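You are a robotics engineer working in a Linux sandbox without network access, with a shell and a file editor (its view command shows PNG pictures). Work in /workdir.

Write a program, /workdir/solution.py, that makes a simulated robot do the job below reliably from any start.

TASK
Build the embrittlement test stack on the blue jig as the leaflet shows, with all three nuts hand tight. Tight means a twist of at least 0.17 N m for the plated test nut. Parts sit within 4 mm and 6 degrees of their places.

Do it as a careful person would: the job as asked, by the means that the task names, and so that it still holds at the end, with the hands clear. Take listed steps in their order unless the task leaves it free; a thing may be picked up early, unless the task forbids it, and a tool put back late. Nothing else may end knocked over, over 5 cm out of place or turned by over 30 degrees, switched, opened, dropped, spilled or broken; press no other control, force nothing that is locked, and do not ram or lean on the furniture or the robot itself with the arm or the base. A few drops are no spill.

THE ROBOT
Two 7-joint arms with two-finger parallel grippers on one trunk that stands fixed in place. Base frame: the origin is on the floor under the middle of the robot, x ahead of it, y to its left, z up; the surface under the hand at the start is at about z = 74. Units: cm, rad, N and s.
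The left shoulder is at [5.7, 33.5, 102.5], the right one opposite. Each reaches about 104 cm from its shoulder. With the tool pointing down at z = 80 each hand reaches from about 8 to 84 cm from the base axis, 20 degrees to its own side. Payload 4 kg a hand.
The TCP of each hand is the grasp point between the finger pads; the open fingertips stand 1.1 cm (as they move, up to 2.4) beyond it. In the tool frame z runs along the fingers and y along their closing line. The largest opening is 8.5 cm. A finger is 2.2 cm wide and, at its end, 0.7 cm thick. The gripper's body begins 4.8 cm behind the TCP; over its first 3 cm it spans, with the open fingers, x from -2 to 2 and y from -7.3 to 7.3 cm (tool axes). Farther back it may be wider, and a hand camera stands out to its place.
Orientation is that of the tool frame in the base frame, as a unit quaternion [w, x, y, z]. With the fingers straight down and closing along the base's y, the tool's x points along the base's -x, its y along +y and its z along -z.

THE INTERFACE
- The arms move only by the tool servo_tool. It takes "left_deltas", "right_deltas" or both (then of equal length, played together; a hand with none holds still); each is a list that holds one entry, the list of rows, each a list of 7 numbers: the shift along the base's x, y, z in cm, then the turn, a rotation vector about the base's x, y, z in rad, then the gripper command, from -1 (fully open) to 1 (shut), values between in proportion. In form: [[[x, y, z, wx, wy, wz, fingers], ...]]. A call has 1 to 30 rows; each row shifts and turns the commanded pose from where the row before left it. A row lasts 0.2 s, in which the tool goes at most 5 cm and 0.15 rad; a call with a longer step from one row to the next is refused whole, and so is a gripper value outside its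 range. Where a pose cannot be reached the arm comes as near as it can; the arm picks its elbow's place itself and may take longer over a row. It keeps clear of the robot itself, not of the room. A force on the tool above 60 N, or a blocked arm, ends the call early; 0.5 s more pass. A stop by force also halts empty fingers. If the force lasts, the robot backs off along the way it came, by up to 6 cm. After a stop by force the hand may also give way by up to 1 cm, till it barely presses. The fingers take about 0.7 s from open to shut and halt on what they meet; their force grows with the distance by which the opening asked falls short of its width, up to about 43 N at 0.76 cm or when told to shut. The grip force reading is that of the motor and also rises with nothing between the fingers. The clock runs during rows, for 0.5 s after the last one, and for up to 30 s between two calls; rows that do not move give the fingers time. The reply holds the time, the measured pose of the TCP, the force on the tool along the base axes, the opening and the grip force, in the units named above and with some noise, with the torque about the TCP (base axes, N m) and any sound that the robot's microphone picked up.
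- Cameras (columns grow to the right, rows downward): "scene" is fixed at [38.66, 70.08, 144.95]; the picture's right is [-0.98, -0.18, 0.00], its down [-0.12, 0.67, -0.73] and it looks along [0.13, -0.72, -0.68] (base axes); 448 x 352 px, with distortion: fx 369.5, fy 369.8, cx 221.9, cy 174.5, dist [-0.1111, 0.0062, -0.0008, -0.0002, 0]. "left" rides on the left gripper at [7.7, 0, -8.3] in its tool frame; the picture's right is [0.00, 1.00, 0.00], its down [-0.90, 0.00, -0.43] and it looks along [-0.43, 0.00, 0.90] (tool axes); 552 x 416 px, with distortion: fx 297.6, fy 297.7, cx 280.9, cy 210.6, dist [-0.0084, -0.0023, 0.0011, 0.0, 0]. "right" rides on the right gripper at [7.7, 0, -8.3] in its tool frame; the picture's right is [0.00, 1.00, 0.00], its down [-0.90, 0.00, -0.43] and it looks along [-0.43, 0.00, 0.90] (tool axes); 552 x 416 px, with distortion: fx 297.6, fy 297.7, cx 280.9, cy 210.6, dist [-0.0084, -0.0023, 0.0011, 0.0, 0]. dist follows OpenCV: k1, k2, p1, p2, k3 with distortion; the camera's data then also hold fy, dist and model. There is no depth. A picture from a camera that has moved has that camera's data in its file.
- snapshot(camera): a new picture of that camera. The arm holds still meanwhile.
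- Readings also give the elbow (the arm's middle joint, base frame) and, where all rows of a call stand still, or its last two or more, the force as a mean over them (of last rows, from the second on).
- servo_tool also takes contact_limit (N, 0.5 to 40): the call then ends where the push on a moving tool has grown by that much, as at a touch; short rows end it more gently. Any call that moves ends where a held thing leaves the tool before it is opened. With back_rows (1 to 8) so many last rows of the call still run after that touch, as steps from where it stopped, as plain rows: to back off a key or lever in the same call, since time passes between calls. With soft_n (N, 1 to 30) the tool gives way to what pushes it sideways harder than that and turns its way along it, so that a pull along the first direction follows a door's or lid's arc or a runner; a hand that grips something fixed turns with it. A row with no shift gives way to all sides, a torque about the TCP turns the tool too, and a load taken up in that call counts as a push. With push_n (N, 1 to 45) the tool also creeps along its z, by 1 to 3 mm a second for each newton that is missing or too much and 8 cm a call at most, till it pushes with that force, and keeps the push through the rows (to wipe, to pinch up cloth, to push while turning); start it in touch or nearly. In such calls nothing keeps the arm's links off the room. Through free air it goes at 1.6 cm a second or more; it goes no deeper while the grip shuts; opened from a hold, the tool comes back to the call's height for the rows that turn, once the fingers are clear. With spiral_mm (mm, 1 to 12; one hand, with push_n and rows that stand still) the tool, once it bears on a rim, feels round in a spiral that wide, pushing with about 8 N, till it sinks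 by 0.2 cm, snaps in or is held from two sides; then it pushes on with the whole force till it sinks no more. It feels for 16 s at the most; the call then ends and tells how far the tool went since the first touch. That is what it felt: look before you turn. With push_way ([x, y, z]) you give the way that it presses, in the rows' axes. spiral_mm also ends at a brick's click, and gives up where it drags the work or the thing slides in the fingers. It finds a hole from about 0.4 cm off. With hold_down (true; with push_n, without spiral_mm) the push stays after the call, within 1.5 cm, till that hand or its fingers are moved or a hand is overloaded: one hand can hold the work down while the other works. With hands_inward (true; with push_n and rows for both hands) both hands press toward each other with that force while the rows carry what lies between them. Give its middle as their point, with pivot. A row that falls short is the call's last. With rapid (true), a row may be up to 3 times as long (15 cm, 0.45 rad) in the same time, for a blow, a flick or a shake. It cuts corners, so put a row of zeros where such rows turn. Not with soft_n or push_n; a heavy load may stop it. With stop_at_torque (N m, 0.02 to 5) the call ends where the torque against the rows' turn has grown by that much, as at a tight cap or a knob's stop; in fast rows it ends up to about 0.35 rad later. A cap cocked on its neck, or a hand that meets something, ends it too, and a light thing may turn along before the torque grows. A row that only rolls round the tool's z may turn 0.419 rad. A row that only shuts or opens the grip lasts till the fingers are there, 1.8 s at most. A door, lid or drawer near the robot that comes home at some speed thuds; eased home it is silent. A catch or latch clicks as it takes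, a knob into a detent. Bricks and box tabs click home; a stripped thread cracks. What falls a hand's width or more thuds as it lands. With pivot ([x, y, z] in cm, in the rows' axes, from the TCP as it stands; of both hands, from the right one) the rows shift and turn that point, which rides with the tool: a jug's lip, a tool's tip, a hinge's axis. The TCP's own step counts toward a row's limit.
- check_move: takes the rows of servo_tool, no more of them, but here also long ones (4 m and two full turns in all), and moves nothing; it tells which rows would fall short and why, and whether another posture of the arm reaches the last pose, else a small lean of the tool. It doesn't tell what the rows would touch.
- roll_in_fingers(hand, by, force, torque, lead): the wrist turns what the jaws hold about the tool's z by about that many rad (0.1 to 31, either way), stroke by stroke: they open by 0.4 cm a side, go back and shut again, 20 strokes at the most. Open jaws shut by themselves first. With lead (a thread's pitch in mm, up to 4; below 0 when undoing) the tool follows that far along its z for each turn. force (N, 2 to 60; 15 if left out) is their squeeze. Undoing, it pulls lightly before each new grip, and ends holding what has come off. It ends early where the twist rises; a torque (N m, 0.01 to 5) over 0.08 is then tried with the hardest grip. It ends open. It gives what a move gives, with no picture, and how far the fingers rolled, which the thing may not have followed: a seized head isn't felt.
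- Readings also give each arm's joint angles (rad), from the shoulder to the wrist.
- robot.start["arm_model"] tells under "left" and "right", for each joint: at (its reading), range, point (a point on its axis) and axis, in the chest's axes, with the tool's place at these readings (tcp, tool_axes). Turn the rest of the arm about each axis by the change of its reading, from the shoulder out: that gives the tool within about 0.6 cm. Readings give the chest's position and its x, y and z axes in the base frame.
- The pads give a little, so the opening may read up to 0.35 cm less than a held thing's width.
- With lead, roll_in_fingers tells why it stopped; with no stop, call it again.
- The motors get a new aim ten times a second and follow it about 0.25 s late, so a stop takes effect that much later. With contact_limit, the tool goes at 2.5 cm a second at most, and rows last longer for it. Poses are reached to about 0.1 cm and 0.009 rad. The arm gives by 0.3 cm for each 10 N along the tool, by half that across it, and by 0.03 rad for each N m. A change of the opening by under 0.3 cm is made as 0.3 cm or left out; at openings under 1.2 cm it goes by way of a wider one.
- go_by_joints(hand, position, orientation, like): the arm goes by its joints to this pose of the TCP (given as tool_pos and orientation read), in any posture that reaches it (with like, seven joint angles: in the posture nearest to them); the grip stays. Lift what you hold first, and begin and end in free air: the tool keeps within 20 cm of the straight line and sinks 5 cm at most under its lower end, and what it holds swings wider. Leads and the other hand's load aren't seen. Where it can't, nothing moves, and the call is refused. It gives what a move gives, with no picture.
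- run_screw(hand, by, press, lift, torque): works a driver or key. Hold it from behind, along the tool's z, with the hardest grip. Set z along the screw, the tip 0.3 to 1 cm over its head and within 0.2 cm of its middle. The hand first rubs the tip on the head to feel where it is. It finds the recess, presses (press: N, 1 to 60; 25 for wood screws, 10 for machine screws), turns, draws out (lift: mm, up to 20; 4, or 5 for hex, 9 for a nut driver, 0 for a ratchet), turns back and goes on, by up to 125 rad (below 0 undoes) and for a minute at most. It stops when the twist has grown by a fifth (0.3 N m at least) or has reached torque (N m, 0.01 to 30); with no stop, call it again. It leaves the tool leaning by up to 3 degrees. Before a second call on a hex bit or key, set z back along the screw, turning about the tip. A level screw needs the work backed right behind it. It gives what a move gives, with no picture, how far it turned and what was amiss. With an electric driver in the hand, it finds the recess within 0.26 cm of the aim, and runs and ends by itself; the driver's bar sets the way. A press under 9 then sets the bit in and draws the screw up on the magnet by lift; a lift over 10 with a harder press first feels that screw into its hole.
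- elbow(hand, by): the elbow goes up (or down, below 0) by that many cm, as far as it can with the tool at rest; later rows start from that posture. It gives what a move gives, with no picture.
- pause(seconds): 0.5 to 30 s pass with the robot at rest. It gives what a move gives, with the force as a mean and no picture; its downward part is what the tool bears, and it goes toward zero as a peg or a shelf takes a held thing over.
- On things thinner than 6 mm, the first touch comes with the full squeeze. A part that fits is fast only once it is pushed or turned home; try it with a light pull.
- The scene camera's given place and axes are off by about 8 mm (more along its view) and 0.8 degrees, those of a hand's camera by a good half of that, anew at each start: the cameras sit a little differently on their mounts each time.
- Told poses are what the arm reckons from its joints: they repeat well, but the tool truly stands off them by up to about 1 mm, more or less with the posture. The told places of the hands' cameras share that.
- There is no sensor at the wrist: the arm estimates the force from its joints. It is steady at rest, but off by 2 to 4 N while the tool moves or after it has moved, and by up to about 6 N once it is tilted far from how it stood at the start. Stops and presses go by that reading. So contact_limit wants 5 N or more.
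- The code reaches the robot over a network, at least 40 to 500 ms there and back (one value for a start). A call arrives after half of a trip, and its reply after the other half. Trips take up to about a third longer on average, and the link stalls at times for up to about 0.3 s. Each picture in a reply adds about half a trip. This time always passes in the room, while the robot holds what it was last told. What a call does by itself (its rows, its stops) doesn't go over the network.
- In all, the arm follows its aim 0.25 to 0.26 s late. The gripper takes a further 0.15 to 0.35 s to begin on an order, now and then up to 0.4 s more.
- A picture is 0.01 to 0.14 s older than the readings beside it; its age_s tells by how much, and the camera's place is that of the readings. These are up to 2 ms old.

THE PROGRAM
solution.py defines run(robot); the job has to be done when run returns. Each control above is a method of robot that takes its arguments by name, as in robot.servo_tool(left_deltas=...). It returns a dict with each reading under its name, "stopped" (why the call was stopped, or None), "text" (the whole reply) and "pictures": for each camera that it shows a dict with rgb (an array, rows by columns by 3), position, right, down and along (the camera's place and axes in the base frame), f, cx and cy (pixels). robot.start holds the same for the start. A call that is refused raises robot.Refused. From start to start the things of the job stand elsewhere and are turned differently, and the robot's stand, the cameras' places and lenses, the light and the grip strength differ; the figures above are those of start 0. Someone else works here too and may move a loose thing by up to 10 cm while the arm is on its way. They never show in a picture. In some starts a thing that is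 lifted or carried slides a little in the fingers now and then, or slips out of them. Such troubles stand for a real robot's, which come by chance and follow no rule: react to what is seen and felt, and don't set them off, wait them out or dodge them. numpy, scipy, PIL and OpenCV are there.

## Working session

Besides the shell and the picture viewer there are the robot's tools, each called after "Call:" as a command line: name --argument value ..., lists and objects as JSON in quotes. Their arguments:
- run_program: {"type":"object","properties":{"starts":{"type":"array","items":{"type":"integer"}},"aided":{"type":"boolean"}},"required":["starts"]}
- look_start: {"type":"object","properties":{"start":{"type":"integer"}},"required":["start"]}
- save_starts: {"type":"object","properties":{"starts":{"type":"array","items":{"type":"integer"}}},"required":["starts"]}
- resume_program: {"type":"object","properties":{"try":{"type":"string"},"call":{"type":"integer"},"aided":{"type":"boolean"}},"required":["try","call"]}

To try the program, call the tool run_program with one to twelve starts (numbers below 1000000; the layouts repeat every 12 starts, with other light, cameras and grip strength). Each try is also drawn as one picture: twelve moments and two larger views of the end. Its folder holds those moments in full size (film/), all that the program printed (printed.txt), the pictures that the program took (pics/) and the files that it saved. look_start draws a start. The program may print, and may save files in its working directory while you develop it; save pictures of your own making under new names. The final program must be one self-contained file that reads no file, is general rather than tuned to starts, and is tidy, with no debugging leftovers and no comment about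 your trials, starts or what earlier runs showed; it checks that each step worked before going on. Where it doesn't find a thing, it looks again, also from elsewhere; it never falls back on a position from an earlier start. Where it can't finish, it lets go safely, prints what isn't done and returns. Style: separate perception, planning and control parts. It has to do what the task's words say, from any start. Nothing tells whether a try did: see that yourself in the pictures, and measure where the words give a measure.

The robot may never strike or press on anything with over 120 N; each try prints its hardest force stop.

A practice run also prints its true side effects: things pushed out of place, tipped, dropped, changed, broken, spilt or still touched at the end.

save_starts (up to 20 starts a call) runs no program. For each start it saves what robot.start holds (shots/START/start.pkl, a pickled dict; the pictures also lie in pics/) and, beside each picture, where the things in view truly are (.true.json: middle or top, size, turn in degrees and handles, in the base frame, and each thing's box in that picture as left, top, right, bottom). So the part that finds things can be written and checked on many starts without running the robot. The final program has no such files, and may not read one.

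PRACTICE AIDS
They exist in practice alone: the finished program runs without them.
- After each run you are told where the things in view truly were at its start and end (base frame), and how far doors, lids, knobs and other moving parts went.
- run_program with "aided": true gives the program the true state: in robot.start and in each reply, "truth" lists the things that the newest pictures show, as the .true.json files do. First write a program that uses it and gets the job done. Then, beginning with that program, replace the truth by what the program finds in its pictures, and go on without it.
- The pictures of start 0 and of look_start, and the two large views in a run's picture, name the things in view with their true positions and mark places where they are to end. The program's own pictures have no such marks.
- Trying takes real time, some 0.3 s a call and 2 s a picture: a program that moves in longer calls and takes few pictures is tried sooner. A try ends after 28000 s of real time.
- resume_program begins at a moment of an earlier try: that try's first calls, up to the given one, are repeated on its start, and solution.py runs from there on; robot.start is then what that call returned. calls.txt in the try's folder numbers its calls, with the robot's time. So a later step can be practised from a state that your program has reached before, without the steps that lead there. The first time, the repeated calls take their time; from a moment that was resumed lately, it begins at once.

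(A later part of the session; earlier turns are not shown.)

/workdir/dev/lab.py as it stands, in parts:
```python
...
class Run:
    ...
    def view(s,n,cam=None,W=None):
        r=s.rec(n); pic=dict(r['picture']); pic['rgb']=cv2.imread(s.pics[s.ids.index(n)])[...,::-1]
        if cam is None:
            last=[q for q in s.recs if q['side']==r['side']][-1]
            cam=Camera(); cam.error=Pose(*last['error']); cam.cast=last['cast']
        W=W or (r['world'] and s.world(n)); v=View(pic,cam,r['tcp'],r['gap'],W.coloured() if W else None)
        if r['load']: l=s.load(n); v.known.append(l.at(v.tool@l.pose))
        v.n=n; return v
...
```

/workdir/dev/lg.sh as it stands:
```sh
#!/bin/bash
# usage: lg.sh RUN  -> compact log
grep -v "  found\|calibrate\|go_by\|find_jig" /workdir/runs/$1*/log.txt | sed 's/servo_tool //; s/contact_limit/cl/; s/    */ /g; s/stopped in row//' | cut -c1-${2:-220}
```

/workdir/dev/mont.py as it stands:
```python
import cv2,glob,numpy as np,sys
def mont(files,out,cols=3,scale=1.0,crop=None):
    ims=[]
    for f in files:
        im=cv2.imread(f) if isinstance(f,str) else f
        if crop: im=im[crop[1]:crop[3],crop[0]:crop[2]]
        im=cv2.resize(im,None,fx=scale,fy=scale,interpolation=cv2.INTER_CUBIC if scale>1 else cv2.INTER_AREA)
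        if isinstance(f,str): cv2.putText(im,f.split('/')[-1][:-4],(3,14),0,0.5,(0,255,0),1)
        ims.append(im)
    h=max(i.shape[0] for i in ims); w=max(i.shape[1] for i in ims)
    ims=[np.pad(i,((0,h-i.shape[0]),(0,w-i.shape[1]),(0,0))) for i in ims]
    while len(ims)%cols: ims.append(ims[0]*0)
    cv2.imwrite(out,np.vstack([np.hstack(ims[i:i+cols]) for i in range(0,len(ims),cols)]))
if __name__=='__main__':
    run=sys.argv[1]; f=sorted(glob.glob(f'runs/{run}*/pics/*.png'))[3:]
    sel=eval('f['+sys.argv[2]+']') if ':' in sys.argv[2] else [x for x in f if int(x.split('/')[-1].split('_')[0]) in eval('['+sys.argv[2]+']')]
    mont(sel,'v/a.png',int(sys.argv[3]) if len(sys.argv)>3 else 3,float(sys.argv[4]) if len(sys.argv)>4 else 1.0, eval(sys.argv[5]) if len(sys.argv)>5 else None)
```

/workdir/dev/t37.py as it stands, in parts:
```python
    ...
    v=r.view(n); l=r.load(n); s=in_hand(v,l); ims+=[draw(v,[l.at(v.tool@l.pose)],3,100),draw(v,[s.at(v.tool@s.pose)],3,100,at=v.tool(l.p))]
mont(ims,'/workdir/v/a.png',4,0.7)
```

Call:
run_program --starts '[212,213,214,215,216,217]'

```text
start 212: the program ran to its end; ended at 1346 s after 424 calls; force stops 0; side effects: none; picture: runs/023_start212/film.png
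truly, at the start (base frame, cm): hardened plate middle [69.5, 15.0, 76.3], turned -90.0 degrees; hardened plate middle [69.5, -5.0, 76.3], turned -90.0 degrees; plated test bolt middle [78.1, 34.4, 78.7], turned 167.0 degrees; spacer sleeve middle [50.6, 2.8, 75.2], turned 124.0 degrees; hardened washer middle [58.0, -10.5, 76.0], turned -90.0 degrees; plated test bolt middle [64.2, 36.2, 78.7], turned 148.0 degrees; spacer sleeve middle [62.6, 18.9, 76.2], turned -77.0 degrees; hardened washer middle [58.0, -17.0, 76.0], turned -90.0 degrees; plated test bolt middle [77.3, 23.9, 78.7], turned 23.0 degrees; spacer sleeve middle [39.3, 32.4, 75.2], turned -25.0 degrees; hardened washer middle [58.0, -23.5, 76.0], turned -90.0 degrees; plated test nut middle [56.4, -29.8, 74.7], turned -122.0 degrees; plated test nut middle [63.3, -30.2, 74.7], turned 51.0 degrees; plated test nut middle [78.3, -24.7, 75.7], turned -26.0 degrees; blue t-shirt middle [66.3, 52.2, 78.4], its own corners (two of the hem, then the upper outer ends) [[67.0, 42.8, 74.3], [64.4, 53.2, 74.2], [79.1, 44.1, 75.2], [60.3, 45.3, 74.1]], the middle of its top edge [69.4, 63.2, 74.5], 12% lying open; bolt jig middle [59.5, 5.0, 76.3], turned -90.0 degrees
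truly, at the end (base frame, cm): hardened plate middle [59.5, 5.0, 78.3], turned -89.0 degrees; hardened plate middle [59.4, 5.0, 81.8], turned -90.0 degrees; plated test bolt middle [59.5, -0.5, 80.5], turned 147.0 degrees; hardened washer middle [59.5, 5.0, 82.5], turned -77.0 degrees; plated test bolt middle [59.5, 10.5, 80.5], turned 146.0 degrees; hardened washer middle [59.5, -0.5, 82.5], turned -74.0 degrees; plated test bolt middle [59.5, 5.0, 80.5], turned 27.0 degrees; hardened washer middle [59.5, 10.5, 82.5], turned -58.0 degrees; plated test nut middle [59.5, -0.5, 83.4], turned -63.0 degrees; plated test nut middle [59.5, 5.0, 83.4], turned 137.0 degrees; plated test nut middle [59.5, 10.5, 83.4], turned 147.0 degrees
Trying anew: the sleeve slipped out of the left hand
Trying anew: the sleeve slipped out of the left hand
Trying anew: the plate slipped out of the right hand
The stack is built and its three nuts are tight.
calls 424 sim 1345.9 real 2098 cpu 90 MB 528

start 213: the program ran to its end; ended at 1177 s after 364 calls; force stops 0; side effects: none; picture: runs/023_start213/film.png
truly, at the start (base frame, cm): hardened plate middle [64.5, 15.0, 76.3], turned -90.0 degrees; hardened plate middle [64.5, -5.0, 76.3], turned -90.0 degrees; plated test bolt middle [49.3, 42.4, 77.7], turned 97.0 degrees; spacer sleeve middle [69.7, 37.6, 76.2], turned 110.0 degrees; hardened washer middle [53.0, -10.5, 76.0], turned -90.0 degrees; plated test bolt middle [60.9, 32.4, 78.7], turned -64.0 degrees; spacer sleeve middle [53.0, 37.6, 76.2], turned 176.0 degrees; hardened washer middle [53.0, -17.0, 76.0], turned -90.0 degrees; plated test bolt middle [70.9, 18.2, 78.7], turned -46.0 degrees; spacer sleeve middle [75.2, 31.8, 75.8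], turned -141.0 degrees; hardened washer middle [53.0, -23.5, 76.0], turned -90.0 degrees; plated test nut middle [70.3, -25.8, 75.7], turned -40.0 degrees; plated test nut middle [50.2, -29.6, 74.7], turned 117.0 degrees; plated test nut middle [64.5, -26.4, 75.7], turned -150.0 degrees; bolt jig middle [54.5, 5.0, 76.3], turned -90.0 degrees; blue t-shirt middle [61.3, 52.2, 78.4], its own corners (two of the hem, then the upper outer ends) [[62.0, 42.8, 74.3], [59.4, 53.2, 74.2], [74.1, 44.1, 75.2], [55.3, 45.3, 74.1]], the middle of its top edge [64.4, 63.2, 74.5], 12% lying open
truly, at the end (base frame, cm): hardened plate middle [54.5, 5.0, 78.3], turned -90.0 degrees; hardened plate middle [54.5, 5.0, 81.8], turned -90.0 degrees; spacer sleeve middle [54.5, -0.6, 80.0], turned 66.0 degrees; plated test bolt middle [54.5, 10.5, 80.5], turned -94.0 degrees; spacer sleeve middle [54.5, 10.5, 80.0], turned 132.0 degrees; spacer sleeve middle [54.5, 5.1, 80.0], turned 101.0 degrees; plated test nut middle [54.5, -0.5, 83.4], turned 12.0 degrees; yellow duster middle [56.7, -43.9, 75.8], its own corners [[60.4, -36.7, 74.1], [64.5, -48.1, 74.1], [59.3, -51.4, 75.6], [48.5, -44.9, 74.1]], 23% lying open; blue t-shirt middle [61.3, 52.2, 78.4], its own corners (two of the hem, then the upper outer ends) [[62.0, 42.8, 74.3], [59.4, 53.2, 74.2], [74.1, 44.1, 75.2], [55.3, 45.3, 74.1]], the middle of its top edge [64.4, 63.2, 74.5], 12% lying open
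The stack is built and its three nuts are tight.
calls 364 sim 1177.2 real 2020 cpu 88 MB 527

start 214: the program ran to its end; ended at 1286 s after 442 calls; force stops 0; side effects: none; picture: runs/023_start214/film.png
truly, at the start (base frame, cm): hardened plate middle [69.5, 5.0, 76.3], turned -90.0 degrees; hardened plate middle [69.5, -15.0, 76.3], turned -90.0 degrees; plated test bolt middle [78.5, 22.0, 78.7], turned 169.0 degrees; spacer sleeve middle [60.6, 8.0, 76.2], turned 3.0 degrees; hardened washer middle [58.0, -20.5, 76.0], turned -90.0 degrees; plated test bolt middle [76.7, 3.4, 78.7], turned 116.0 degrees; spacer sleeve middle [56.8, 27.5, 76.2], turned -169.0 degrees; hardened washer middle [58.0, -27.0, 76.0], turned -90.0 degrees; plated test bolt middle [48.4, -10.8, 75.0], turned 177.0 degrees; spacer sleeve middle [75.0, 9.1, 76.2], turned -19.0 degrees; hardened washer middle [58.0, -33.5, 76.0], turned -90.0 degrees; plated test nut middle [76.7, -28.4, 75.7], turned 10.0 degrees; plated test nut middle [71.6, -35.2, 75.7], turned 92.0 degrees; plated test nut middle [62.2, -40.0, 74.7], turned 36.0 degrees; bolt jig middle [59.5, -5.0, 76.3], turned -90.0 degrees; blue t-shirt middle [66.2, 42.2, 78.4], its own corners (two of the hem, then the upper outer ends) [[67.0, 32.8, 74.3], [64.4, 43.2, 74.2], [79.1, 34.1, 75.2], [60.3, 35.3, 74.1]], the middle of its top edge [69.4, 53.2, 74.5], 12% lying open
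truly, at the end (base frame, cm): hardened plate middle [59.6, -5.1, 81.8], turned -89.0 degrees; hardened plate middle [59.6, -5.0, 78.3], turned -90.0 degrees; plated test bolt middle [59.5, 0.5, 80.5], turned 147.0 degrees; spacer sleeve middle [59.6, -10.6, 80.0], turned 4.0 degrees; hardened washer middle [59.6, -10.5, 82.5], turned -71.0 degrees; plated test bolt middle [59.5, -5.0, 80.5], turned 27.0 degrees; hardened washer middle [59.5, -5.0, 82.5], turned -59.0 degrees; plated test bolt middle [59.5, -10.5, 80.5], turned 27.0 degrees; spacer sleeve middle [59.5, 0.5, 80.0], turned -35.0 degrees; hardened washer middle [59.5, 0.5, 82.5], turned -27.0 degrees; plated test nut middle [59.5, 0.5, 83.4], turned 118.0 degrees; plated test nut middle [59.5, -10.5, 83.4], turned 118.0 degrees; plated test nut middle [59.5, -5.0, 83.4], turned 77.0 degrees
Trying anew: the bolt slipped out of the left hand
Trying anew: the bolt slipped out of the left hand
The stack is built and its three nuts are tight.
calls 442 sim 1286.2 real 2120 cpu 130 MB 543

start 215: the program ran to its end; ended at 1282 s after 455 calls; force stops 0; side effects: none; picture: runs/023_start215/film.png
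truly, at the start (base frame, cm): hardened plate middle [64.5, 5.0, 76.3], turned -90.0 degrees; hardened plate middle [64.5, -15.0, 76.3], turned -90.0 degrees; plated test bolt middle [70.9, -0.7, 78.7], turned -72.0 degrees; spacer sleeve middle [58.8, 13.8, 76.2], turned -117.0 degrees; hardened washer middle [53.0, -20.5, 76.0], turned -90.0 degrees; plated test bolt middle [35.4, 11.8, 77.7], turned 13.0 degrees; spacer sleeve middle [59.8, 20.3, 76.2], turned 22.0 degrees; hardened washer middle [53.0, -27.0, 76.0], turned -90.0 degrees; plated test bolt middle [71.7, 30.9, 77.7], turned 117.0 degrees; spacer sleeve middle [49.7, 24.9, 76.2], turned 178.0 degrees; hardened washer middle [53.0, -33.5, 76.0], turned -90.0 degrees; plated test nut middle [47.6, 0.0, 74.7], turned -69.0 degrees; plated test nut middle [71.3, -11.2, 75.7], turned -75.0 degrees; plated test nut middle [71.0, -33.0, 75.7], turned 123.0 degrees; bolt jig middle [54.5, -5.0, 76.3], turned -90.0 degrees; beige kit board middle [61.5, -5.0, 75.0], turned -90.0 degrees
truly, at the end (base frame, cm): hardened plate middle [54.6, -5.0, 78.3], turned -90.0 degrees; hardened plate middle [54.5, -4.9, 81.8], turned -90.0 degrees; plated test bolt middle [54.5, -10.5, 80.5], turned -94.0 degrees; hardened washer middle [54.5, -5.0, 82.5], turned -74.0 degrees; plated test bolt middle [54.5, -5.0, 80.5], turned 149.0 degrees; spacer sleeve middle [54.6, -10.5, 80.0], turned 5.0 degrees; hardened washer middle [54.6, -10.5, 82.5], turned -73.0 degrees; plated test bolt middle [54.5, 0.5, 80.5], turned 26.0 degrees; hardened washer middle [54.6, 0.5, 82.5], turned -45.0 degrees; plated test nut middle [54.5, -5.0, 83.4], turned -104.0 degrees; plated test nut middle [54.5, 0.5, 83.4], turned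 71.0 degrees; plated test nut middle [54.5, -10.5, 83.4], turned 118.0 degrees; yellow duster middle [56.7, -53.9, 75.8], its own corners [[60.4, -46.7, 74.1], [64.5, -58.1, 74.1], [59.3, -61.4, 75.6], [48.5, -54.9, 74.1]], 23% lying open; blue t-shirt middle [61.3, 42.2, 78.4], its own corners (two of the hem, then the upper outer ends) [[62.0, 32.8, 74.3], [59.4, 43.2, 74.2], [74.1, 34.1, 75.2], [55.3, 35.3, 74.1]], the middle of its top edge [64.4, 53.2, 74.5], 12% lying open
Trying anew: the bolt slipped out of the left hand
Trying anew: the bolt slipped out of the right hand
Trying anew: the sleeve slipped out of the left hand
The stack is built and its three nuts are tight.
calls 455 sim 1282.3 real 2055 cpu 80 MB 538

start 216: the program ran to its end; ended at 1404 s after 425 calls; force stops 0; side effects: none; picture: runs/023_start216/film.png
truly, at the start (base frame, cm): hardened plate middle [69.5, 5.0, 76.3], turned -90.0 degrees; hardened plate middle [69.5, -15.0, 76.3], turned -90.0 degrees; plated test bolt middle [52.4, -8.1, 77.7], turned 179.0 degrees; spacer sleeve middle [75.0, 23.6, 76.2], turned 140.0 degrees; hardened washer middle [58.0, -20.5, 76.0], turned -90.0 degrees; plated test bolt middle [57.8, 32.2, 75.0], turned -63.0 degrees; spacer sleeve middle [67.5, 18.5, 76.2], turned 35.0 degrees; hardened washer middle [58.0, -27.0, 76.0], turned -90.0 degrees; plated test bolt middle [50.2, 26.0, 77.7], turned 162.0 degrees; spacer sleeve middle [44.0, 2.3, 75.2], turned -112.0 degrees; hardened washer middle [58.0, -33.5, 76.0], turned -90.0 degrees; plated test nut middle [74.2, -34.5, 75.7], turned -150.0 degrees; plated test nut middle [53.0, -31.4, 75.3], turned 103.0 degrees; plated test nut middle [67.2, -42.1, 74.7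], turned 68.0 degrees; bolt jig middle [59.5, -5.0, 76.3], turned -90.0 degrees; beige kit board middle [66.5, -5.0, 75.0], turned -90.0 degrees
truly, at the end (base frame, cm): hardened plate middle [59.5, -5.1, 78.3], turned -90.0 degrees; hardened plate middle [59.5, -5.0, 81.8], turned -90.0 degrees; plated test bolt middle [59.5, -10.5, 80.5], turned 146.0 degrees; hardened washer middle [59.5, 0.4, 82.5], turned -78.0 degrees; plated test bolt middle [59.5, -5.0, 80.5], turned 28.0 degrees; spacer sleeve middle [59.4, -10.5, 80.0], turned -4.0 degrees; hardened washer middle [59.5, -5.0, 82.5], turned -73.0 degrees; plated test bolt middle [59.5, 0.5, 80.5], turned 146.0 degrees; spacer sleeve middle [59.5, -5.1, 80.0], turned -112.0 degrees; hardened washer middle [59.5, -10.5, 82.5], turned -60.0 degrees; plated test nut middle [59.5, -5.0, 83.4], turned -121.0 degrees; plated test nut middle [59.5, 0.5, 83.4], turned 146.0 degrees; plated test nut middle [59.5, -10.5, 83.4], turned 118.0 degrees
Trying anew: the bolt is not to be seen where it was
The stack is built and its three nuts are tight.
calls 425 sim 1403.6 real 2313 cpu 175 MB 534

start 217: the program ran to its end; ended at 1323 s after 421 calls; force stops 0; side effects: none; picture: runs/023_start217/film.png
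truly, at the start (base frame, cm): hardened plate middle [69.5, 5.0, 76.3], turned -90.0 degrees; hardened plate middle [69.5, -15.0, 76.3], turned -90.0 degrees; plated test bolt middle [46.1, -12.8, 77.7], turned -130.0 degrees; spacer sleeve middle [75.6, 8.0, 76.2], turned 92.0 degrees; hardened washer middle [58.0, -20.5, 76.0], turned -90.0 degrees; plated test bolt middle [48.2, 24.0, 75.0], turned -83.0 degrees; spacer sleeve middle [73.7, 22.0, 76.2], turned -96.0 degrees; hardened washer middle [58.0, -27.0, 76.0], turned -90.0 degrees; plated test bolt middle [62.6, 10.3, 78.7], turned 170.0 degrees; spacer sleeve middle [71.7, 30.8, 75.2], turned -35.0 degrees; hardened washer middle [58.0, -33.5, 76.0], turned -90.0 degrees; plated test nut middle [72.7, -25.9, 75.7], turned -18.0 degrees; plated test nut middle [58.2, -41.9, 74.7], turned 119.0 degrees; plated test nut middle [66.6, -33.6, 75.7], turned 135.0 degrees; bolt jig middle [59.5, -5.0, 76.3], turned -90.0 degrees; beige kit board middle [66.5, -5.0, 75.0], turned -90.0 degrees
truly, at the end (base frame, cm): hardened plate middle [59.6, -5.1, 81.8], turned -90.0 degrees; hardened plate middle [59.5, -5.0, 78.3], turned -91.0 degrees; plated test bolt middle [59.5, -10.5, 80.5], turned -154.0 degrees; spacer sleeve middle [59.4, -10.5, 80.0], turned 90.0 degrees; hardened washer middle [59.5, -10.5, 82.5], turned -73.0 degrees; plated test bolt middle [59.5, 0.5, 80.5], turned -154.0 degrees; spacer sleeve middle [59.5, -5.1, 80.0], turned -127.0 degrees; hardened washer middle [59.6, -5.0, 82.5], turned -76.0 degrees; plated test bolt middle [59.5, -5.0, 80.5], turned 146.0 degrees; spacer sleeve middle [59.6, 0.5, 80.0], turned -133.0 degrees; hardened washer middle [59.5, 0.5, 82.5], turned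 -60.0 degrees; plated test nut middle [59.5, -5.0, 83.4], turned 1.0 degrees; plated test nut middle [59.5, -10.5, 83.4], turned 178.0 degrees; plated test nut middle [59.5, 0.5, 83.4], turned 177.0 degrees
Trying anew: the bolt slipped out of the right hand
Trying anew: the bolt slipped out of the right hand
Trying anew: the plate slipped out of the right hand
The stack is built and its three nuts are tight.
calls 421 sim 1322.9 real 2150 cpu 110 MB 545
```

View /workdir/runs/023_start213/film.png

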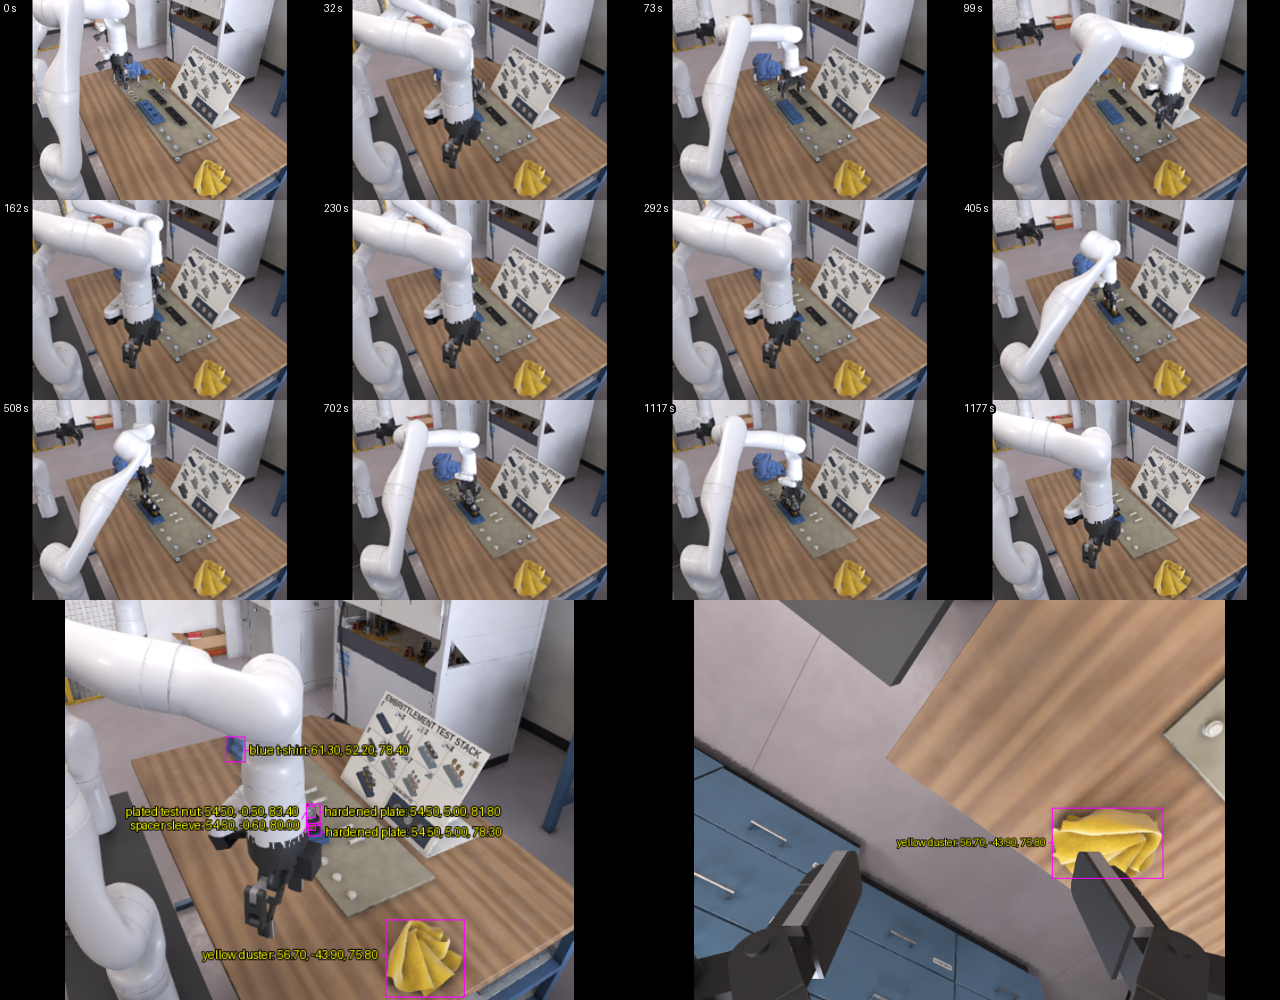

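```bash
cd /workdir && dev/lg.sh 023_start213 200 | tail -8; tail -4 runs/023_start213/joints.txt; cd dev; python3 - <<'EOF'
from lab import *
ims=[]
for s in (212,213,214,215,216,217):
    r=Run('023_start%d'%s); v=r.view(r.ids[-1]); im=np.ascontiguousarray(v.rgb[...,::-1]); cv2.putText(im,str(s),(5,25),0,0.9,(0,0,255),2); ims.append(im)
mont(ims,'/workdir/v/a.png',3,0.9)
EOF
```

```text
[354  988 1643] shift [0.04 0.08 0.  ] 
[356  991 1648] {'cl': 8.0} [54.67, -0.5, 86.47] gap 2.4 F [-2.1, -1.6, 2.9]  5 (right hand): TOUCH 
[356  991 1648] insert off [0.11 0.02 1.23] [54.67 -0.5  86.47] 
[357 1056 1784] roll_in_fingers (17.977, '') [54.56, -0.45, 85.97] gap 3.6 F [-3.4, -0.4, 0.4]  
[358 1117 1902] roll_in_fingers (12.915, '') [54.5, -0.46, 85.55] gap 3.6 F [-2.1, -0.9, 1.3]  
[359 1167 2012] roll_in_fingers (6.946, '') [54.44, -0.51, 85.37] gap 3.6 F [-2.0, -0.3, 1.5] the twist at the wrist rose to the torque asked for 
[362 1170 2015] in_seat [362] ('d', array([0.04, 0.01, 0.13]), 's0.95') 
[364 1177 2020] end
360 right servo_tool 54.42 -0.5 87.97 0.005 0.931 0.366 0.005 32.4 -19.01 132.09 0.506 0.794 -0.175 1.222 0.15 1.131 0.056
361 right servo_tool 54.9 0.28 93.09 0.001 0.846 0.533 0.001 32.51 -20.09 132.49 0.471 0.78 -0.271 1.091 0.199 1.293 0.405
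363 right servo_tool 26.99 -44.04 106.08 0.0 0.437 0.9 -0.001 -1.89 -33.49 143.8 -0.01 -0.194 0.382 1.97 0.077 1.351 2.608
364 right go_by_joints 26.99 -44.02 105.99 0.0 0.437 0.9 -0.001 -0.31 -30.0 144.0 -0.518 -0.166 -0.028 1.962 -0.002 1.344 2.73
```

View /workdir/v/a.png

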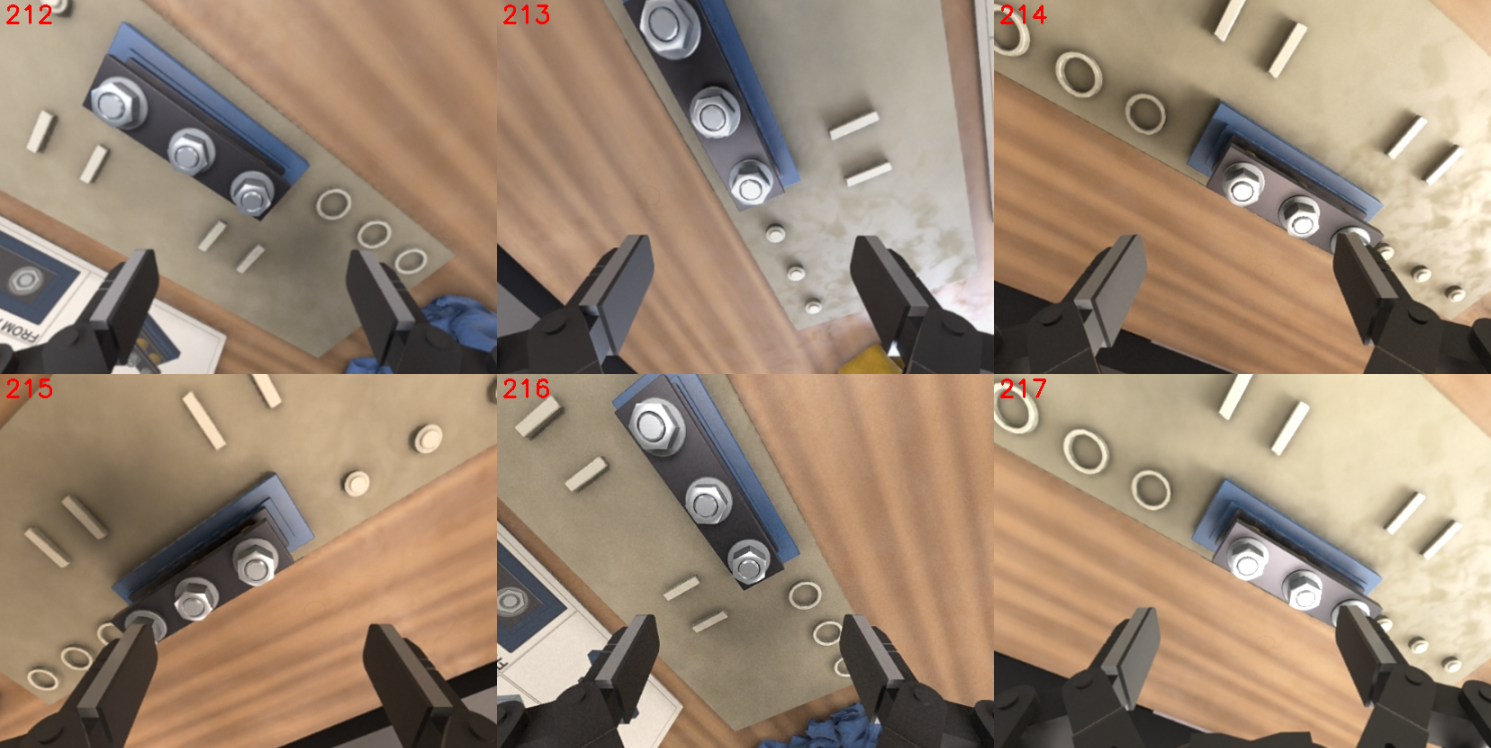

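```bash
cd /workdir; ls; cat build.sh; wc -l src/*; ls runs | tail -5
```

```text
build.sh
dev
pics
runs
shots
solution.py
src
start0
v
#!/bin/bash
# usage: build.sh [extra files...]
cd /workdir; cat src/*.py "$@" > solution.py; python3 -m py_compile solution.py && wc -l solution.py; rm -rf __pycache__
   116 src/a_head.py
   264 src/b_shapes.py
   394 src/c_vision.py
   230 src/d_find.py
   184 src/e_world.py
   383 src/f_plan.py
   151 src/g_control.py
   466 src/h_job.py
  2188 total
023_start213
023_start214
023_start215
023_start216
023_start217
```

```bash
cd /workdir; ./build.sh; sed -n 1,520p solution.py
```

```text
2188 solution.py
"""Builds the embrittlement test stack on the blue jig.

Leaflet order: three bolts head down in the pockets, a plate, three sleeves, a plate,
three washers, three nuts turned hand tight. Lengths are in cm, angles in rad.

Parts of this file: geometry, shapes, perception, planning, control, the job.
"""
import heapq
import itertools
from collections import Counter, namedtuple
from functools import cached_property, lru_cache

import cv2
import numpy as np
from scipy import ndimage
from scipy.spatial import cKDTree
from scipy.spatial.transform import Rotation

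# ======================================================================================
# Geometry
# ======================================================================================

EX, EY, UP = np.eye(3)
DEG = np.pi / 180


def unit(v):
    v = np.asarray(v, float)
    return v / np.maximum(np.linalg.norm(v, axis=-1, keepdims=True), 1e-12)


def norm(v):
    return float(np.linalg.norm(v))


def rot(v):
    """Rotation matrix of a rotation vector."""
    return cv2.Rodrigues(np.asarray(v, float))[0]


def rotvec(R):
    return Rotation.from_matrix(R).as_rotvec()


def cross(a, b):
    return np.array([a[1] * b[2] - a[2] * b[1], a[2] * b[0] - a[0] * b[2], a[0] * b[1] - a[1] * b[0]])


def angle_between(a, b):
    return float(np.arctan2(norm(cross(a, b)), np.dot(a, b)))


def swing(a, b):
    """The smallest rotation that takes direction a to direction b."""
    return rot(unit(cross(a, b)) * angle_between(a, b))


def wrap(angle, period=2 * np.pi):
    return (angle + period / 2) % period - period / 2


def heading(angle):
    return np.array([np.cos(angle), np.sin(angle), 0.0])


def bearing(v):
    return float(np.arctan2(v[1], v[0]))


def grid(step, *halves):
    """Points a step apart that fill a box about the origin."""
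    axes = [np.arange(-int(half / step), int(half / step) + 1) * step for half in halves]
    return np.stack(np.meshgrid(*axes, indexing="ij"), -1).reshape(-1, len(halves))


class Pose:
    """Place p and axes R of a frame."""

    def __init__(self, p=(0, 0, 0), R=None):
        self.p = np.array(p, float)
        self.R = np.eye(3) if R is None else np.array(R, float)

    def __call__(self, points):
        return np.asarray(points, float) @ self.R.T + self.p

    def __matmul__(self, other):
        return Pose(self(other.p), self.R @ other.R)

    def local(self, points):
        return (np.asarray(points, float) - self.p) @ self.R

    def inverse(self):
        return Pose(-self.p @ self.R, self.R.T)

    def shifted(self, by):
        return Pose(self.p + by, self.R)

    def turned(self, R):
        return Pose(self.p, R @ self.R)

    def raised(self, by):
        return self.shifted(UP * by)

    def angle_to(self, other):
        return norm(rotvec(other.R @ self.R.T))

    @property
    def axis(self):
        return self.R[:, 2]

    @property
    def yaw(self):
        """Turn about the vertical that is left when the z axis is swung upright."""
        return bearing((swing(self.axis, UP) @ self.R)[:, 0])


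# ======================================================================================
# Shapes
# ======================================================================================

def regular_polygon(sides, across_flats):
    a = (np.arange(sides) + 0.5) * 2 * np.pi / sides
    return np.c_[np.cos(a), np.sin(a)] * across_flats / 2 / np.cos(np.pi / sides)


def rectangle(length, width):
    return np.array([[1, -1], [1, 1], [-1, 1], [-1, -1]]) * [length / 2, width / 2]


def convex_outline(points):
    return cv2.convexHull(np.float32(points))[:, 0].astype(float)


def at_height(outline, z):
    return np.c_[outline, np.full(len(outline), z)]


class Solid:
    """A convex prism along z."""

    def __init__(self, outline, low, high):
        sides = np.roll(outline, -1, 0) - outline
        self.side_normals = unit(np.c_[sides[:, 1], -sides[:, 0], np.zeros(len(sides))])
        self.normals = np.vstack([self.side_normals, UP, -UP])
        self.offsets = np.r_[np.sum(self.side_normals[:, :2] * outline, 1), high, -low]
        self.corners = np.vstack([at_height(outline, low), at_height(outline, high)])
        self.outline, self.low, self.high = outline, low, high

    def skin(self, spacing):
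        """Points all over its sides and ends."""
        def steps(a, b):
            return np.linspace(a, b, int(norm(b - a) / spacing) + 2)
        rim = np.vstack([steps(a, b)[:-1] for a, b in zip(self.outline, np.roll(self.outline, -1, 0))])
        middle = self.outline.mean(0)
        ends = [at_height(middle + share * (rim[::2] - middle), z) for share in (0.2, 0.6) for z in (self.low, self.high)]
        return np.vstack([at_height(rim, z) for z in steps(self.low, self.high)] + ends)

    def hides(self, points, eye, grow):
        """Which of the points lie behind this solid as seen from the eye."""
        room = self.offsets + grow - points @ self.normals.T
        rate = (eye - points) @ self.normals.T
        t = room / np.where(np.abs(rate) < 1e-9, 1e-9, rate)
        enters = np.where(rate < 0, t, 0).max(1)
        leaves = np.where(rate >= 0, t, 1).min(1)
        return np.maximum(enters, 0) < leaves

    def distance(self, points):
        """A lower bound of the points' distance from the solid; below 0 inside."""
        return (points @ self.normals.T - self.offsets).max(1)


class Shape:
    """Convex solids and the edges that show on them; the origin is the middle, z the axis."""

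    def __init__(self, spacing):
        self.spacing = spacing
        self.solids, self.barrels, self.holes = [], [], []
        self.edges = np.zeros((0, 13))      # place, tangent, two face normals, weight
        self.core = np.zeros((0, 3))        # points well inside the material

    def line(self, a, b, normal_a, normal_b, weight=1.0):
        count = max(2, round(norm(b - a) / self.spacing))
        t = (np.arange(count)[:, None] + 0.7) / (count + 0.4)
        rest = np.r_[unit(b - a), normal_a, normal_b, weight]
        self.edges = np.vstack([self.edges, np.c_[a + t * (b - a), np.tile(rest, (count, 1))]])

    def circle(self, radius, z, facing, rim=False, centre=(0, 0), weight=1.0):
        """A circle on a face that looks up (facing 1) or down; a rim also bounds a barrel."""
        count = round(2 * np.pi * radius / self.spacing)
        out = np.array([heading(a) for a in np.arange(count) * 2 * np.pi / count])
        face = np.tile(UP * facing, (count, 1))
        rows = np.c_[out * radius + [*centre, z], np.cross(UP, out), face, out if rim else face,
                     np.full(count, weight)]
        self.edges = np.vstack([self.edges, rows])
        return self

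    def outline(self, corners, z, weight=1.0):
        """A polygon on a face that looks up."""
        points = at_height(corners, z)
        for a, b in zip(points, np.roll(points, -1, 0)):
            self.line(a, b, UP, UP, weight)
        return self

    def block(self, corners, low, high, foot=1.0, sides=1.0, top=1.0):
        solid = Solid(corners, low, high)
        self.solids.append(solid)
        below, above, normals = at_height(corners, low), at_height(corners, high), solid.side_normals
        for i in range(len(corners)):
            self.line(above[i - 1], above[i], UP, normals[i - 1], top)
            self.line(below[i - 1], below[i], -UP, normals[i - 1], foot)
            self.line(below[i], above[i], normals[i - 1], normals[i], sides)
        return self

    def barrel(self, radius, low, high):
        self.solids.append(Solid(regular_polygon(12, 1.94 * radius), low, high))
        self.barrels.append((radius, low, high))
        return self

    def drilled(self, radius, x=0.0):
        self.holes.append((radius, x))
        return self

    def filled(self, radius, *heights):
        hoop = regular_polygon(10, 1.9 * radius)
        self.core = np.vstack([self.core] + [at_height(hoop, z) for z in heights])
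        return self

    @cached_property
    def corners(self):
        return np.vstack([solid.corners for solid in self.solids])

    @cached_property
    def skin(self):
        return np.vstack([solid.skin(0.7) for solid in self.solids])

    @cached_property
    def radius(self):
        return float(np.linalg.norm(self.corners, axis=1).max())

    def hides(self, points, eye, grow):
        return np.any([solid.hides(points, eye, grow) for solid in self.solids], 0)

    def distance(self, points):
        outside = np.min([solid.distance(points) for solid in self.solids], 0)
        return np.max([outside] + [radius - np.hypot(points[:, 0] - x, points[:, 1]) for radius, x in self.holes], 0)

    def seen_from(self, eye):
        """Places, tangents and weights of the edges that show from the eye (own frame)."""
        e = self.edges[self.edges[:, 12] > 0]
        sight = unit(eye - e[:, :3])
        shows = np.maximum(np.sum(sight * e[:, 6:9], 1), np.sum(sight * e[:, 9:12], 1)) > 0.12
        rows = [e[shows][:, [0, 1, 2, 3, 4, 5, 12]]]
        for radius, low, high in self.barrels:
            away = norm(eye[:2])
            if away > 1.3 * radius:
                count = max(1, round((high - low) * away / norm(eye) / self.spacing))
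                z = low + (np.arange(count) + 0.5) / count * (high - low)
                for side in (-1, 1):
                    x, y, _ = radius * heading(bearing(eye) + side * np.arccos(radius / away))
                    rows.append(np.array([[x, y, h, 0, 0, 1, 1] for h in z]))
        rows = np.vstack(rows)
        rows = rows[~self.hides(rows[:, :3], eye, -0.04)]
        return rows[:, :3], rows[:, 3:6], rows[:, 6]


PITCH = 5.5                 # from one bolt to the next
NUT_RUN = 1.2               # from where a nut meets the thread down to its washer
SLOTS = (-1, 0, 1)
HEXAGON = regular_polygon(6, 2.4)


def jig_shape():
    shape = Shape(0.45).block(rectangle(20, 6.96), -1.3, 0.45, foot=0.5, sides=0)
    shape.block(rectangle(17, 4.37), 0.45, 1.3, foot=0, sides=0)
    for slot in SLOTS:
        shape.outline(regular_polygon(6, 2.66) + [slot * PITCH, 0], 1.27, 0.6).drilled(1.4, slot * PITCH)
    shape.core = np.array([[x, y, 1.2] for x in (-8, -2.75, 2.75, 8) for y in (-1.6, 0, 1.6)])
    return shape


def plate_shape():
    shape = Shape(0.35).block(rectangle(15.6, 4), -0.5, 0.5, foot=0.6, sides=0.5, top=0.6)
    for slot in SLOTS:
        shape.drilled(0.92, slot * PITCH)
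        for facing in (-1, 1):
            shape.circle(0.92, 0.5 * facing, facing, centre=(slot * PITCH, 0))
    shape.core = np.array([[x, y, 0] for x in np.linspace(-7, 7, 9) for y in (-1.4, 1.4)])
    return shape


def bolt_shape():
    shape = Shape(0.2).block(HEXAGON, -3.75, -2.75, foot=0.5, sides=0.4).barrel(0.8, -2.75, 3.65)
    shape.circle(0.69, 3.74, 1, rim=True, weight=0.8).circle(0.78, -2.75, 1, weight=0.4)
    shape.circle(0.8, -0.05, 0, rim=True, weight=0.5)
    return shape.filled(0.95, -3.1).filled(0.4, -1.5, 0.8, 3)


def nut_shape():
    shape = Shape(0.18).block(HEXAGON, -0.75, 0.75, foot=0.8, sides=0.4, top=0.8)
    return shape.circle(0.78, 0.75, 1).circle(0.78, -0.75, -1).drilled(0.8).filled(1.0, -0.6, 0.6)


def tube_shape(outer, inner, height):
    shape = Shape(0.2).barrel(outer, -height / 2, height / 2).drilled(inner)
    for facing in (-1, 1):
        shape.circle(outer, facing * (height / 2 - 0.03), facing, rim=height > 1)
        shape.circle(inner, facing * height / 2, facing).filled((inner + outer) / 2, facing * height * 0.45)
    return shape


def ring_shape():
    shape = Shape(0.25).circle(1.87, 0.3, 1).circle(1.42, 0.3, 1).drilled(1.5).filled(1.65, 0.3)
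    shape.solids.append(Solid(regular_polygon(12, 3.7), -0.55, 0.3))
    return shape


def rails_shape():
    rail = rectangle(1.0, 4.4)
    return Shape(0.4).block(rail + [PITCH / 2, 0], -1.3, -0.5).block(rail - [PITCH / 2, 0], -1.3, -0.5)


def leaflet_shape():
    """The sloping card of the leaflet; x points backward, y up and z along its width."""
    profile = np.array([[-7.5, -13.0], [-7.0, -13.3], [8.0, 12.7], [7.5, 13.0]])
    card, shape = Solid(profile, -21, 21), Shape(1.2)
    shape.solids.append(card)
    face = card.corners[[0, 3, 7, 4]]
    for a, b in zip(face, np.roll(face, -1, 0)):
        shape.line(a, b, card.side_normals[3], card.side_normals[3])
    shape.core = np.array([[7.5 * up + 0.3, 13 * up, 21 * along] for up, along in grid(0.16, 1, 1)])
    shape.skin = np.array([[7.5 * up - 0.4, 13 * up, 21.5 * along / 1.5] for up, along in grid(0.075, 1.06, 1.51)])
    return shape


SHAPES = {
    "jig": jig_shape(), "plate": plate_shape(), "bolt": bolt_shape(), "nut": nut_shape(),
    "sleeve": tube_shape(1.47, 0.86, 2.5), "washer": tube_shape(1.66, 0.87, 0.4),
    "ring": ring_shape(), "rails": rails_shape(), "peg": Shape(0.4).barrel(0.9, -1.0, 0.2),
    "board": Shape(1.0).block(rectangle(66, 25), -0.5, 0.5, foot=0.3, sides=0), "leaflet": leaflet_shape(),
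}


def fingertip(gap):
    """How far the fingertips stand beyond the TCP at this opening."""
    lean = np.clip(0.656 - (8.5 - gap) / 11.43, -1, 1)
    return 5.715 * np.sqrt(1 - lean ** 2) - 3.28


ACROSS_TOOL = Pose(R=np.array([EY, UP, EX]).T)      # outlines in the tool's y and z, drawn out along its x


@lru_cache(maxsize=200)
def finger_solids(gap):
    """The finger and its linkage on the +y side, in ACROSS_TOOL axes."""
    y, z = gap / 2, fingertip(gap)
    finger = [(y, z), (y, z - 3.7), (y + 1.6, z - 3.7), (y + 1.2, z - 0.8), (y + 0.75, z)]
    wide = max(y + 3.1, 6.3)
    linkage = [(y, z - 3.7), (min(y, 0.8), -9.5), (wide, -9.5), (wide, -6.5), (y + 3.1, z - 4.7), (y + 1.6, z - 3.7)]
    return [Solid(np.array(finger), -1.1, 1.1), Solid(convex_outline(linkage), -1.9, 1.9)]


BODY_SOLIDS = [     # palm, wrist and camera, in ACROSS_TOOL axes
    Solid(rectangle(8.0, 4.0) + [0, -6.8], -2.0, 2.0),
    Solid(rectangle(9.0, 26.0) + [0, -20.8], -4.4, 4.4),
    Solid(rectangle(7.0, 5.5) + [0, -10.25], 2.0, 9.5),
]


def hand_corners(gap):
    """The corners of the hand at this opening, in the tool frame."""
    corners = ACROSS_TOOL(np.vstack([solid.corners for solid in finger_solids(gap) + BODY_SOLIDS]))
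    return np.vstack([corners, corners * [1, -1, 1]])


def hand_distance(points, gap):
    """How far each point (tool frame) is from the hand at least; below 0 inside."""
    across = np.c_[np.abs(points[:, 1]), points[:, 2], points[:, 0]]
    return np.min([solid.distance(across) for solid in finger_solids(gap) + BODY_SOLIDS], 0)


# ======================================================================================
# Perception: cameras and edge fitting
# ======================================================================================

TABLE_GUESS = 74.0
JIG_BLUE = 0.6
CARRIERS = ("jig", "plate", "ring", "rails", "peg")     # what a fallen part may lie on
MOUNT = Pose([7.7, 0, -8.27], np.array([[0, 1, 0], [-0.9026, 0, -0.4305], [-0.4305, 0, 0.9026]]).T)


def sample(image, uv):
    """Bilinear values of an image at pixel places of any shape."""
    flat = uv.reshape(-1, 2).astype(np.float32)
    rows = np.pad(flat, ((0, -len(flat) % 1024), (0, 0))).reshape(-1, 1024, 2)
    values = cv2.remap(image, rows, None, cv2.INTER_LINEAR, borderMode=cv2.BORDER_REPLICATE)
    return values.reshape(-1, *image.shape[2:])[:len(flat)].reshape(*uv.shape[:-1], *image.shape[2:])


def opened(mask, size):
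    """The parts of a mask in which a square of that size fits."""
    return cv2.morphologyEx(np.uint8(mask), cv2.MORPH_OPEN, np.ones((size, size), np.uint8)) > 0


class Camera:
    """How a camera truly sits, relative to its told place, and how it renders colours."""

    def __init__(self):
        self.error = Pose()
        self.cast = 0.0         # how much bluer than usual its pictures are


class View:
    """One picture of a hand's camera, freed of distortion, with the place it was taken from.

    known lists the coloured things that are no cloth; without it, cloth is not looked for.
    """

    def __init__(self, picture, camera, tcp, gap, known=None):
        self.picture, self.camera, self.gap, self.known = picture, camera, gap, known
        u, _, vt = np.linalg.svd(np.array([picture[k] for k in ("right", "down", "along")]).T)
        self.tool = Pose(tcp, u @ vt @ MOUNT.R.T)
        self.told = self.tool @ MOUNT
        self.focal = np.array([picture["f"], picture.get("fy", picture["f"])])
        self.centre = np.array([picture["cx"], picture["cy"]])
        lens = np.array([[self.focal[0], 0, self.centre[0]], [0, self.focal[1], self.centre[1]], [0, 0, 1]])
        self.rgb = cv2.undistort(np.ascontiguousarray(picture["rgb"], np.uint8), lens,
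                                 np.array(picture.get("dist", np.zeros(5)), float))
        self.size = np.array(self.rgb.shape[1::-1])
        self.fields = {}

    @property
    def pose(self):
        return self.told @ self.camera.error

    def afresh(self, known):
        """The same view, to be read anew after its camera was calibrated."""
        return View(self.picture, self.camera, self.tool.p, self.gap, known)

    def project(self, points):
        local = self.pose.local(points)
        return local[..., :2] / np.maximum(local[..., 2:], 0.5) * self.focal + self.centre

    def ray(self, uv):
        xy = (np.asarray(uv, float) - self.centre) / self.focal
        return unit(np.concatenate([xy, np.ones_like(xy[..., :1])], -1) @ self.pose.R.T)

    def on_level(self, uv, z):
        ray, eye = self.ray(uv), self.pose.p
        return eye + ray * (z - eye[2]) / np.minimum(ray[..., 2:], -0.05)

    def scale(self, point):
        """Pixels for each cm at that point."""
        return self.focal[0] / max(self.pose.local(point)[2], 1.0)

    def pixels(self, length, point):
        """A search range at that point, in steps of half a pixel."""
        return max(round(2 * length * self.scale(point)) / 2, 1.5)

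    def inside(self, uv, margin=4):
        return np.all((uv > margin) & (uv < self.size - 1 - margin), -1)

    @cached_property
    def gradient(self):
        """Change of the colours along the columns and along the rows; brass counts as a colour of its own."""
        image = self.rgb.astype(np.float32) / max(float(np.median(self.rgb)), 40.0)
        grey = image.mean(2, keepdims=True)
        image = np.dstack([cv2.GaussianBlur(grey + 2 * (image - grey), (0, 0), 0.7), self.brass])
        return cv2.Scharr(image, -1, 1, 0) / 32, cv2.Scharr(image, -1, 0, 1) / 32

    @cached_property
    def grain(self):
        """The gradient that plain surfaces have."""
        gx, gy = self.gradient
        return max(float(np.sqrt(np.percentile((gx ** 2 + gy ** 2).sum(2), 40))), 0.008)

    @cached_property
    def edge_field(self):
        """Direction of the edges as a doubled angle; its length nears 1 on clear edges."""
        gx, gy = self.gradient
        xx, yy, xy = (gx * gx).sum(2), (gy * gy).sum(2), (gx * gy).sum(2)
        strength = xx + yy
        floor = (2.5 * self.grain) ** 2 + 0.3 * cv2.dilate(strength, np.ones((5, 5), np.uint8))
        return np.dstack([xx - yy, 2 * xy]) * (1.3 / (strength + floor))[..., None]

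    def soft_field(self, blur):
        """The edge field, widened by about so many pixels."""
        blur = round(max(blur, 0.5) * 2) / 2
        if blur not in self.fields:
            field = self.edge_field * ~(self.own_fingers | self.under_cloth)[..., None]
            field[[0, -1]] = field[:, [0, -1]] = 0
            self.fields[blur] = cv2.GaussianBlur(field, (0, 0), blur) * float(np.hypot(1, blur / 1.4))
        return self.fields[blur]

    @cached_property
    def tint(self):
        """Blueness and yellowness of each pixel."""
        red, green, blue = np.log(cv2.GaussianBlur(self.rgb, (0, 0), 0.8) + np.float32(4)).transpose(2, 0, 1)
        return np.dstack([blue - red - self.camera.cast, 2 * green - red - blue])

    @cached_property
    def brass(self):
        """From 0 to 1 for each pixel, with the highlights filled in."""
        return ndimage.grey_closing(ndimage.grey_opening(np.clip(4 * self.tint[..., 1] - 0.75, 0, 1), 3), 5)

    @cached_property
    def cloth(self):
        """Wide patches of strong blue or yellow."""
        patches = np.zeros(self.rgb.shape[:2], bool)
        if self.known is None:
            return patches
        wide = int(3.8 * self.focal[0] / max(self.pose.p[2] - TABLE_GUESS, 15))
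        taken = np.any([patches] + [self.silhouette(thing, 0.4) for thing in self.known], 0)
        for mask in (self.tint[..., 0] > 0.3, self.tint[..., 1] > 0.28):
            mask = opened(~opened(~mask | taken, 3), 3)
            patches |= ndimage.binary_dilation(opened(mask, wide), iterations=2 * wide, mask=mask)
        return patches

    @cached_property
    def under_cloth(self):
        return ndimage.binary_erosion(self.cloth, iterations=2, border_value=1)
```

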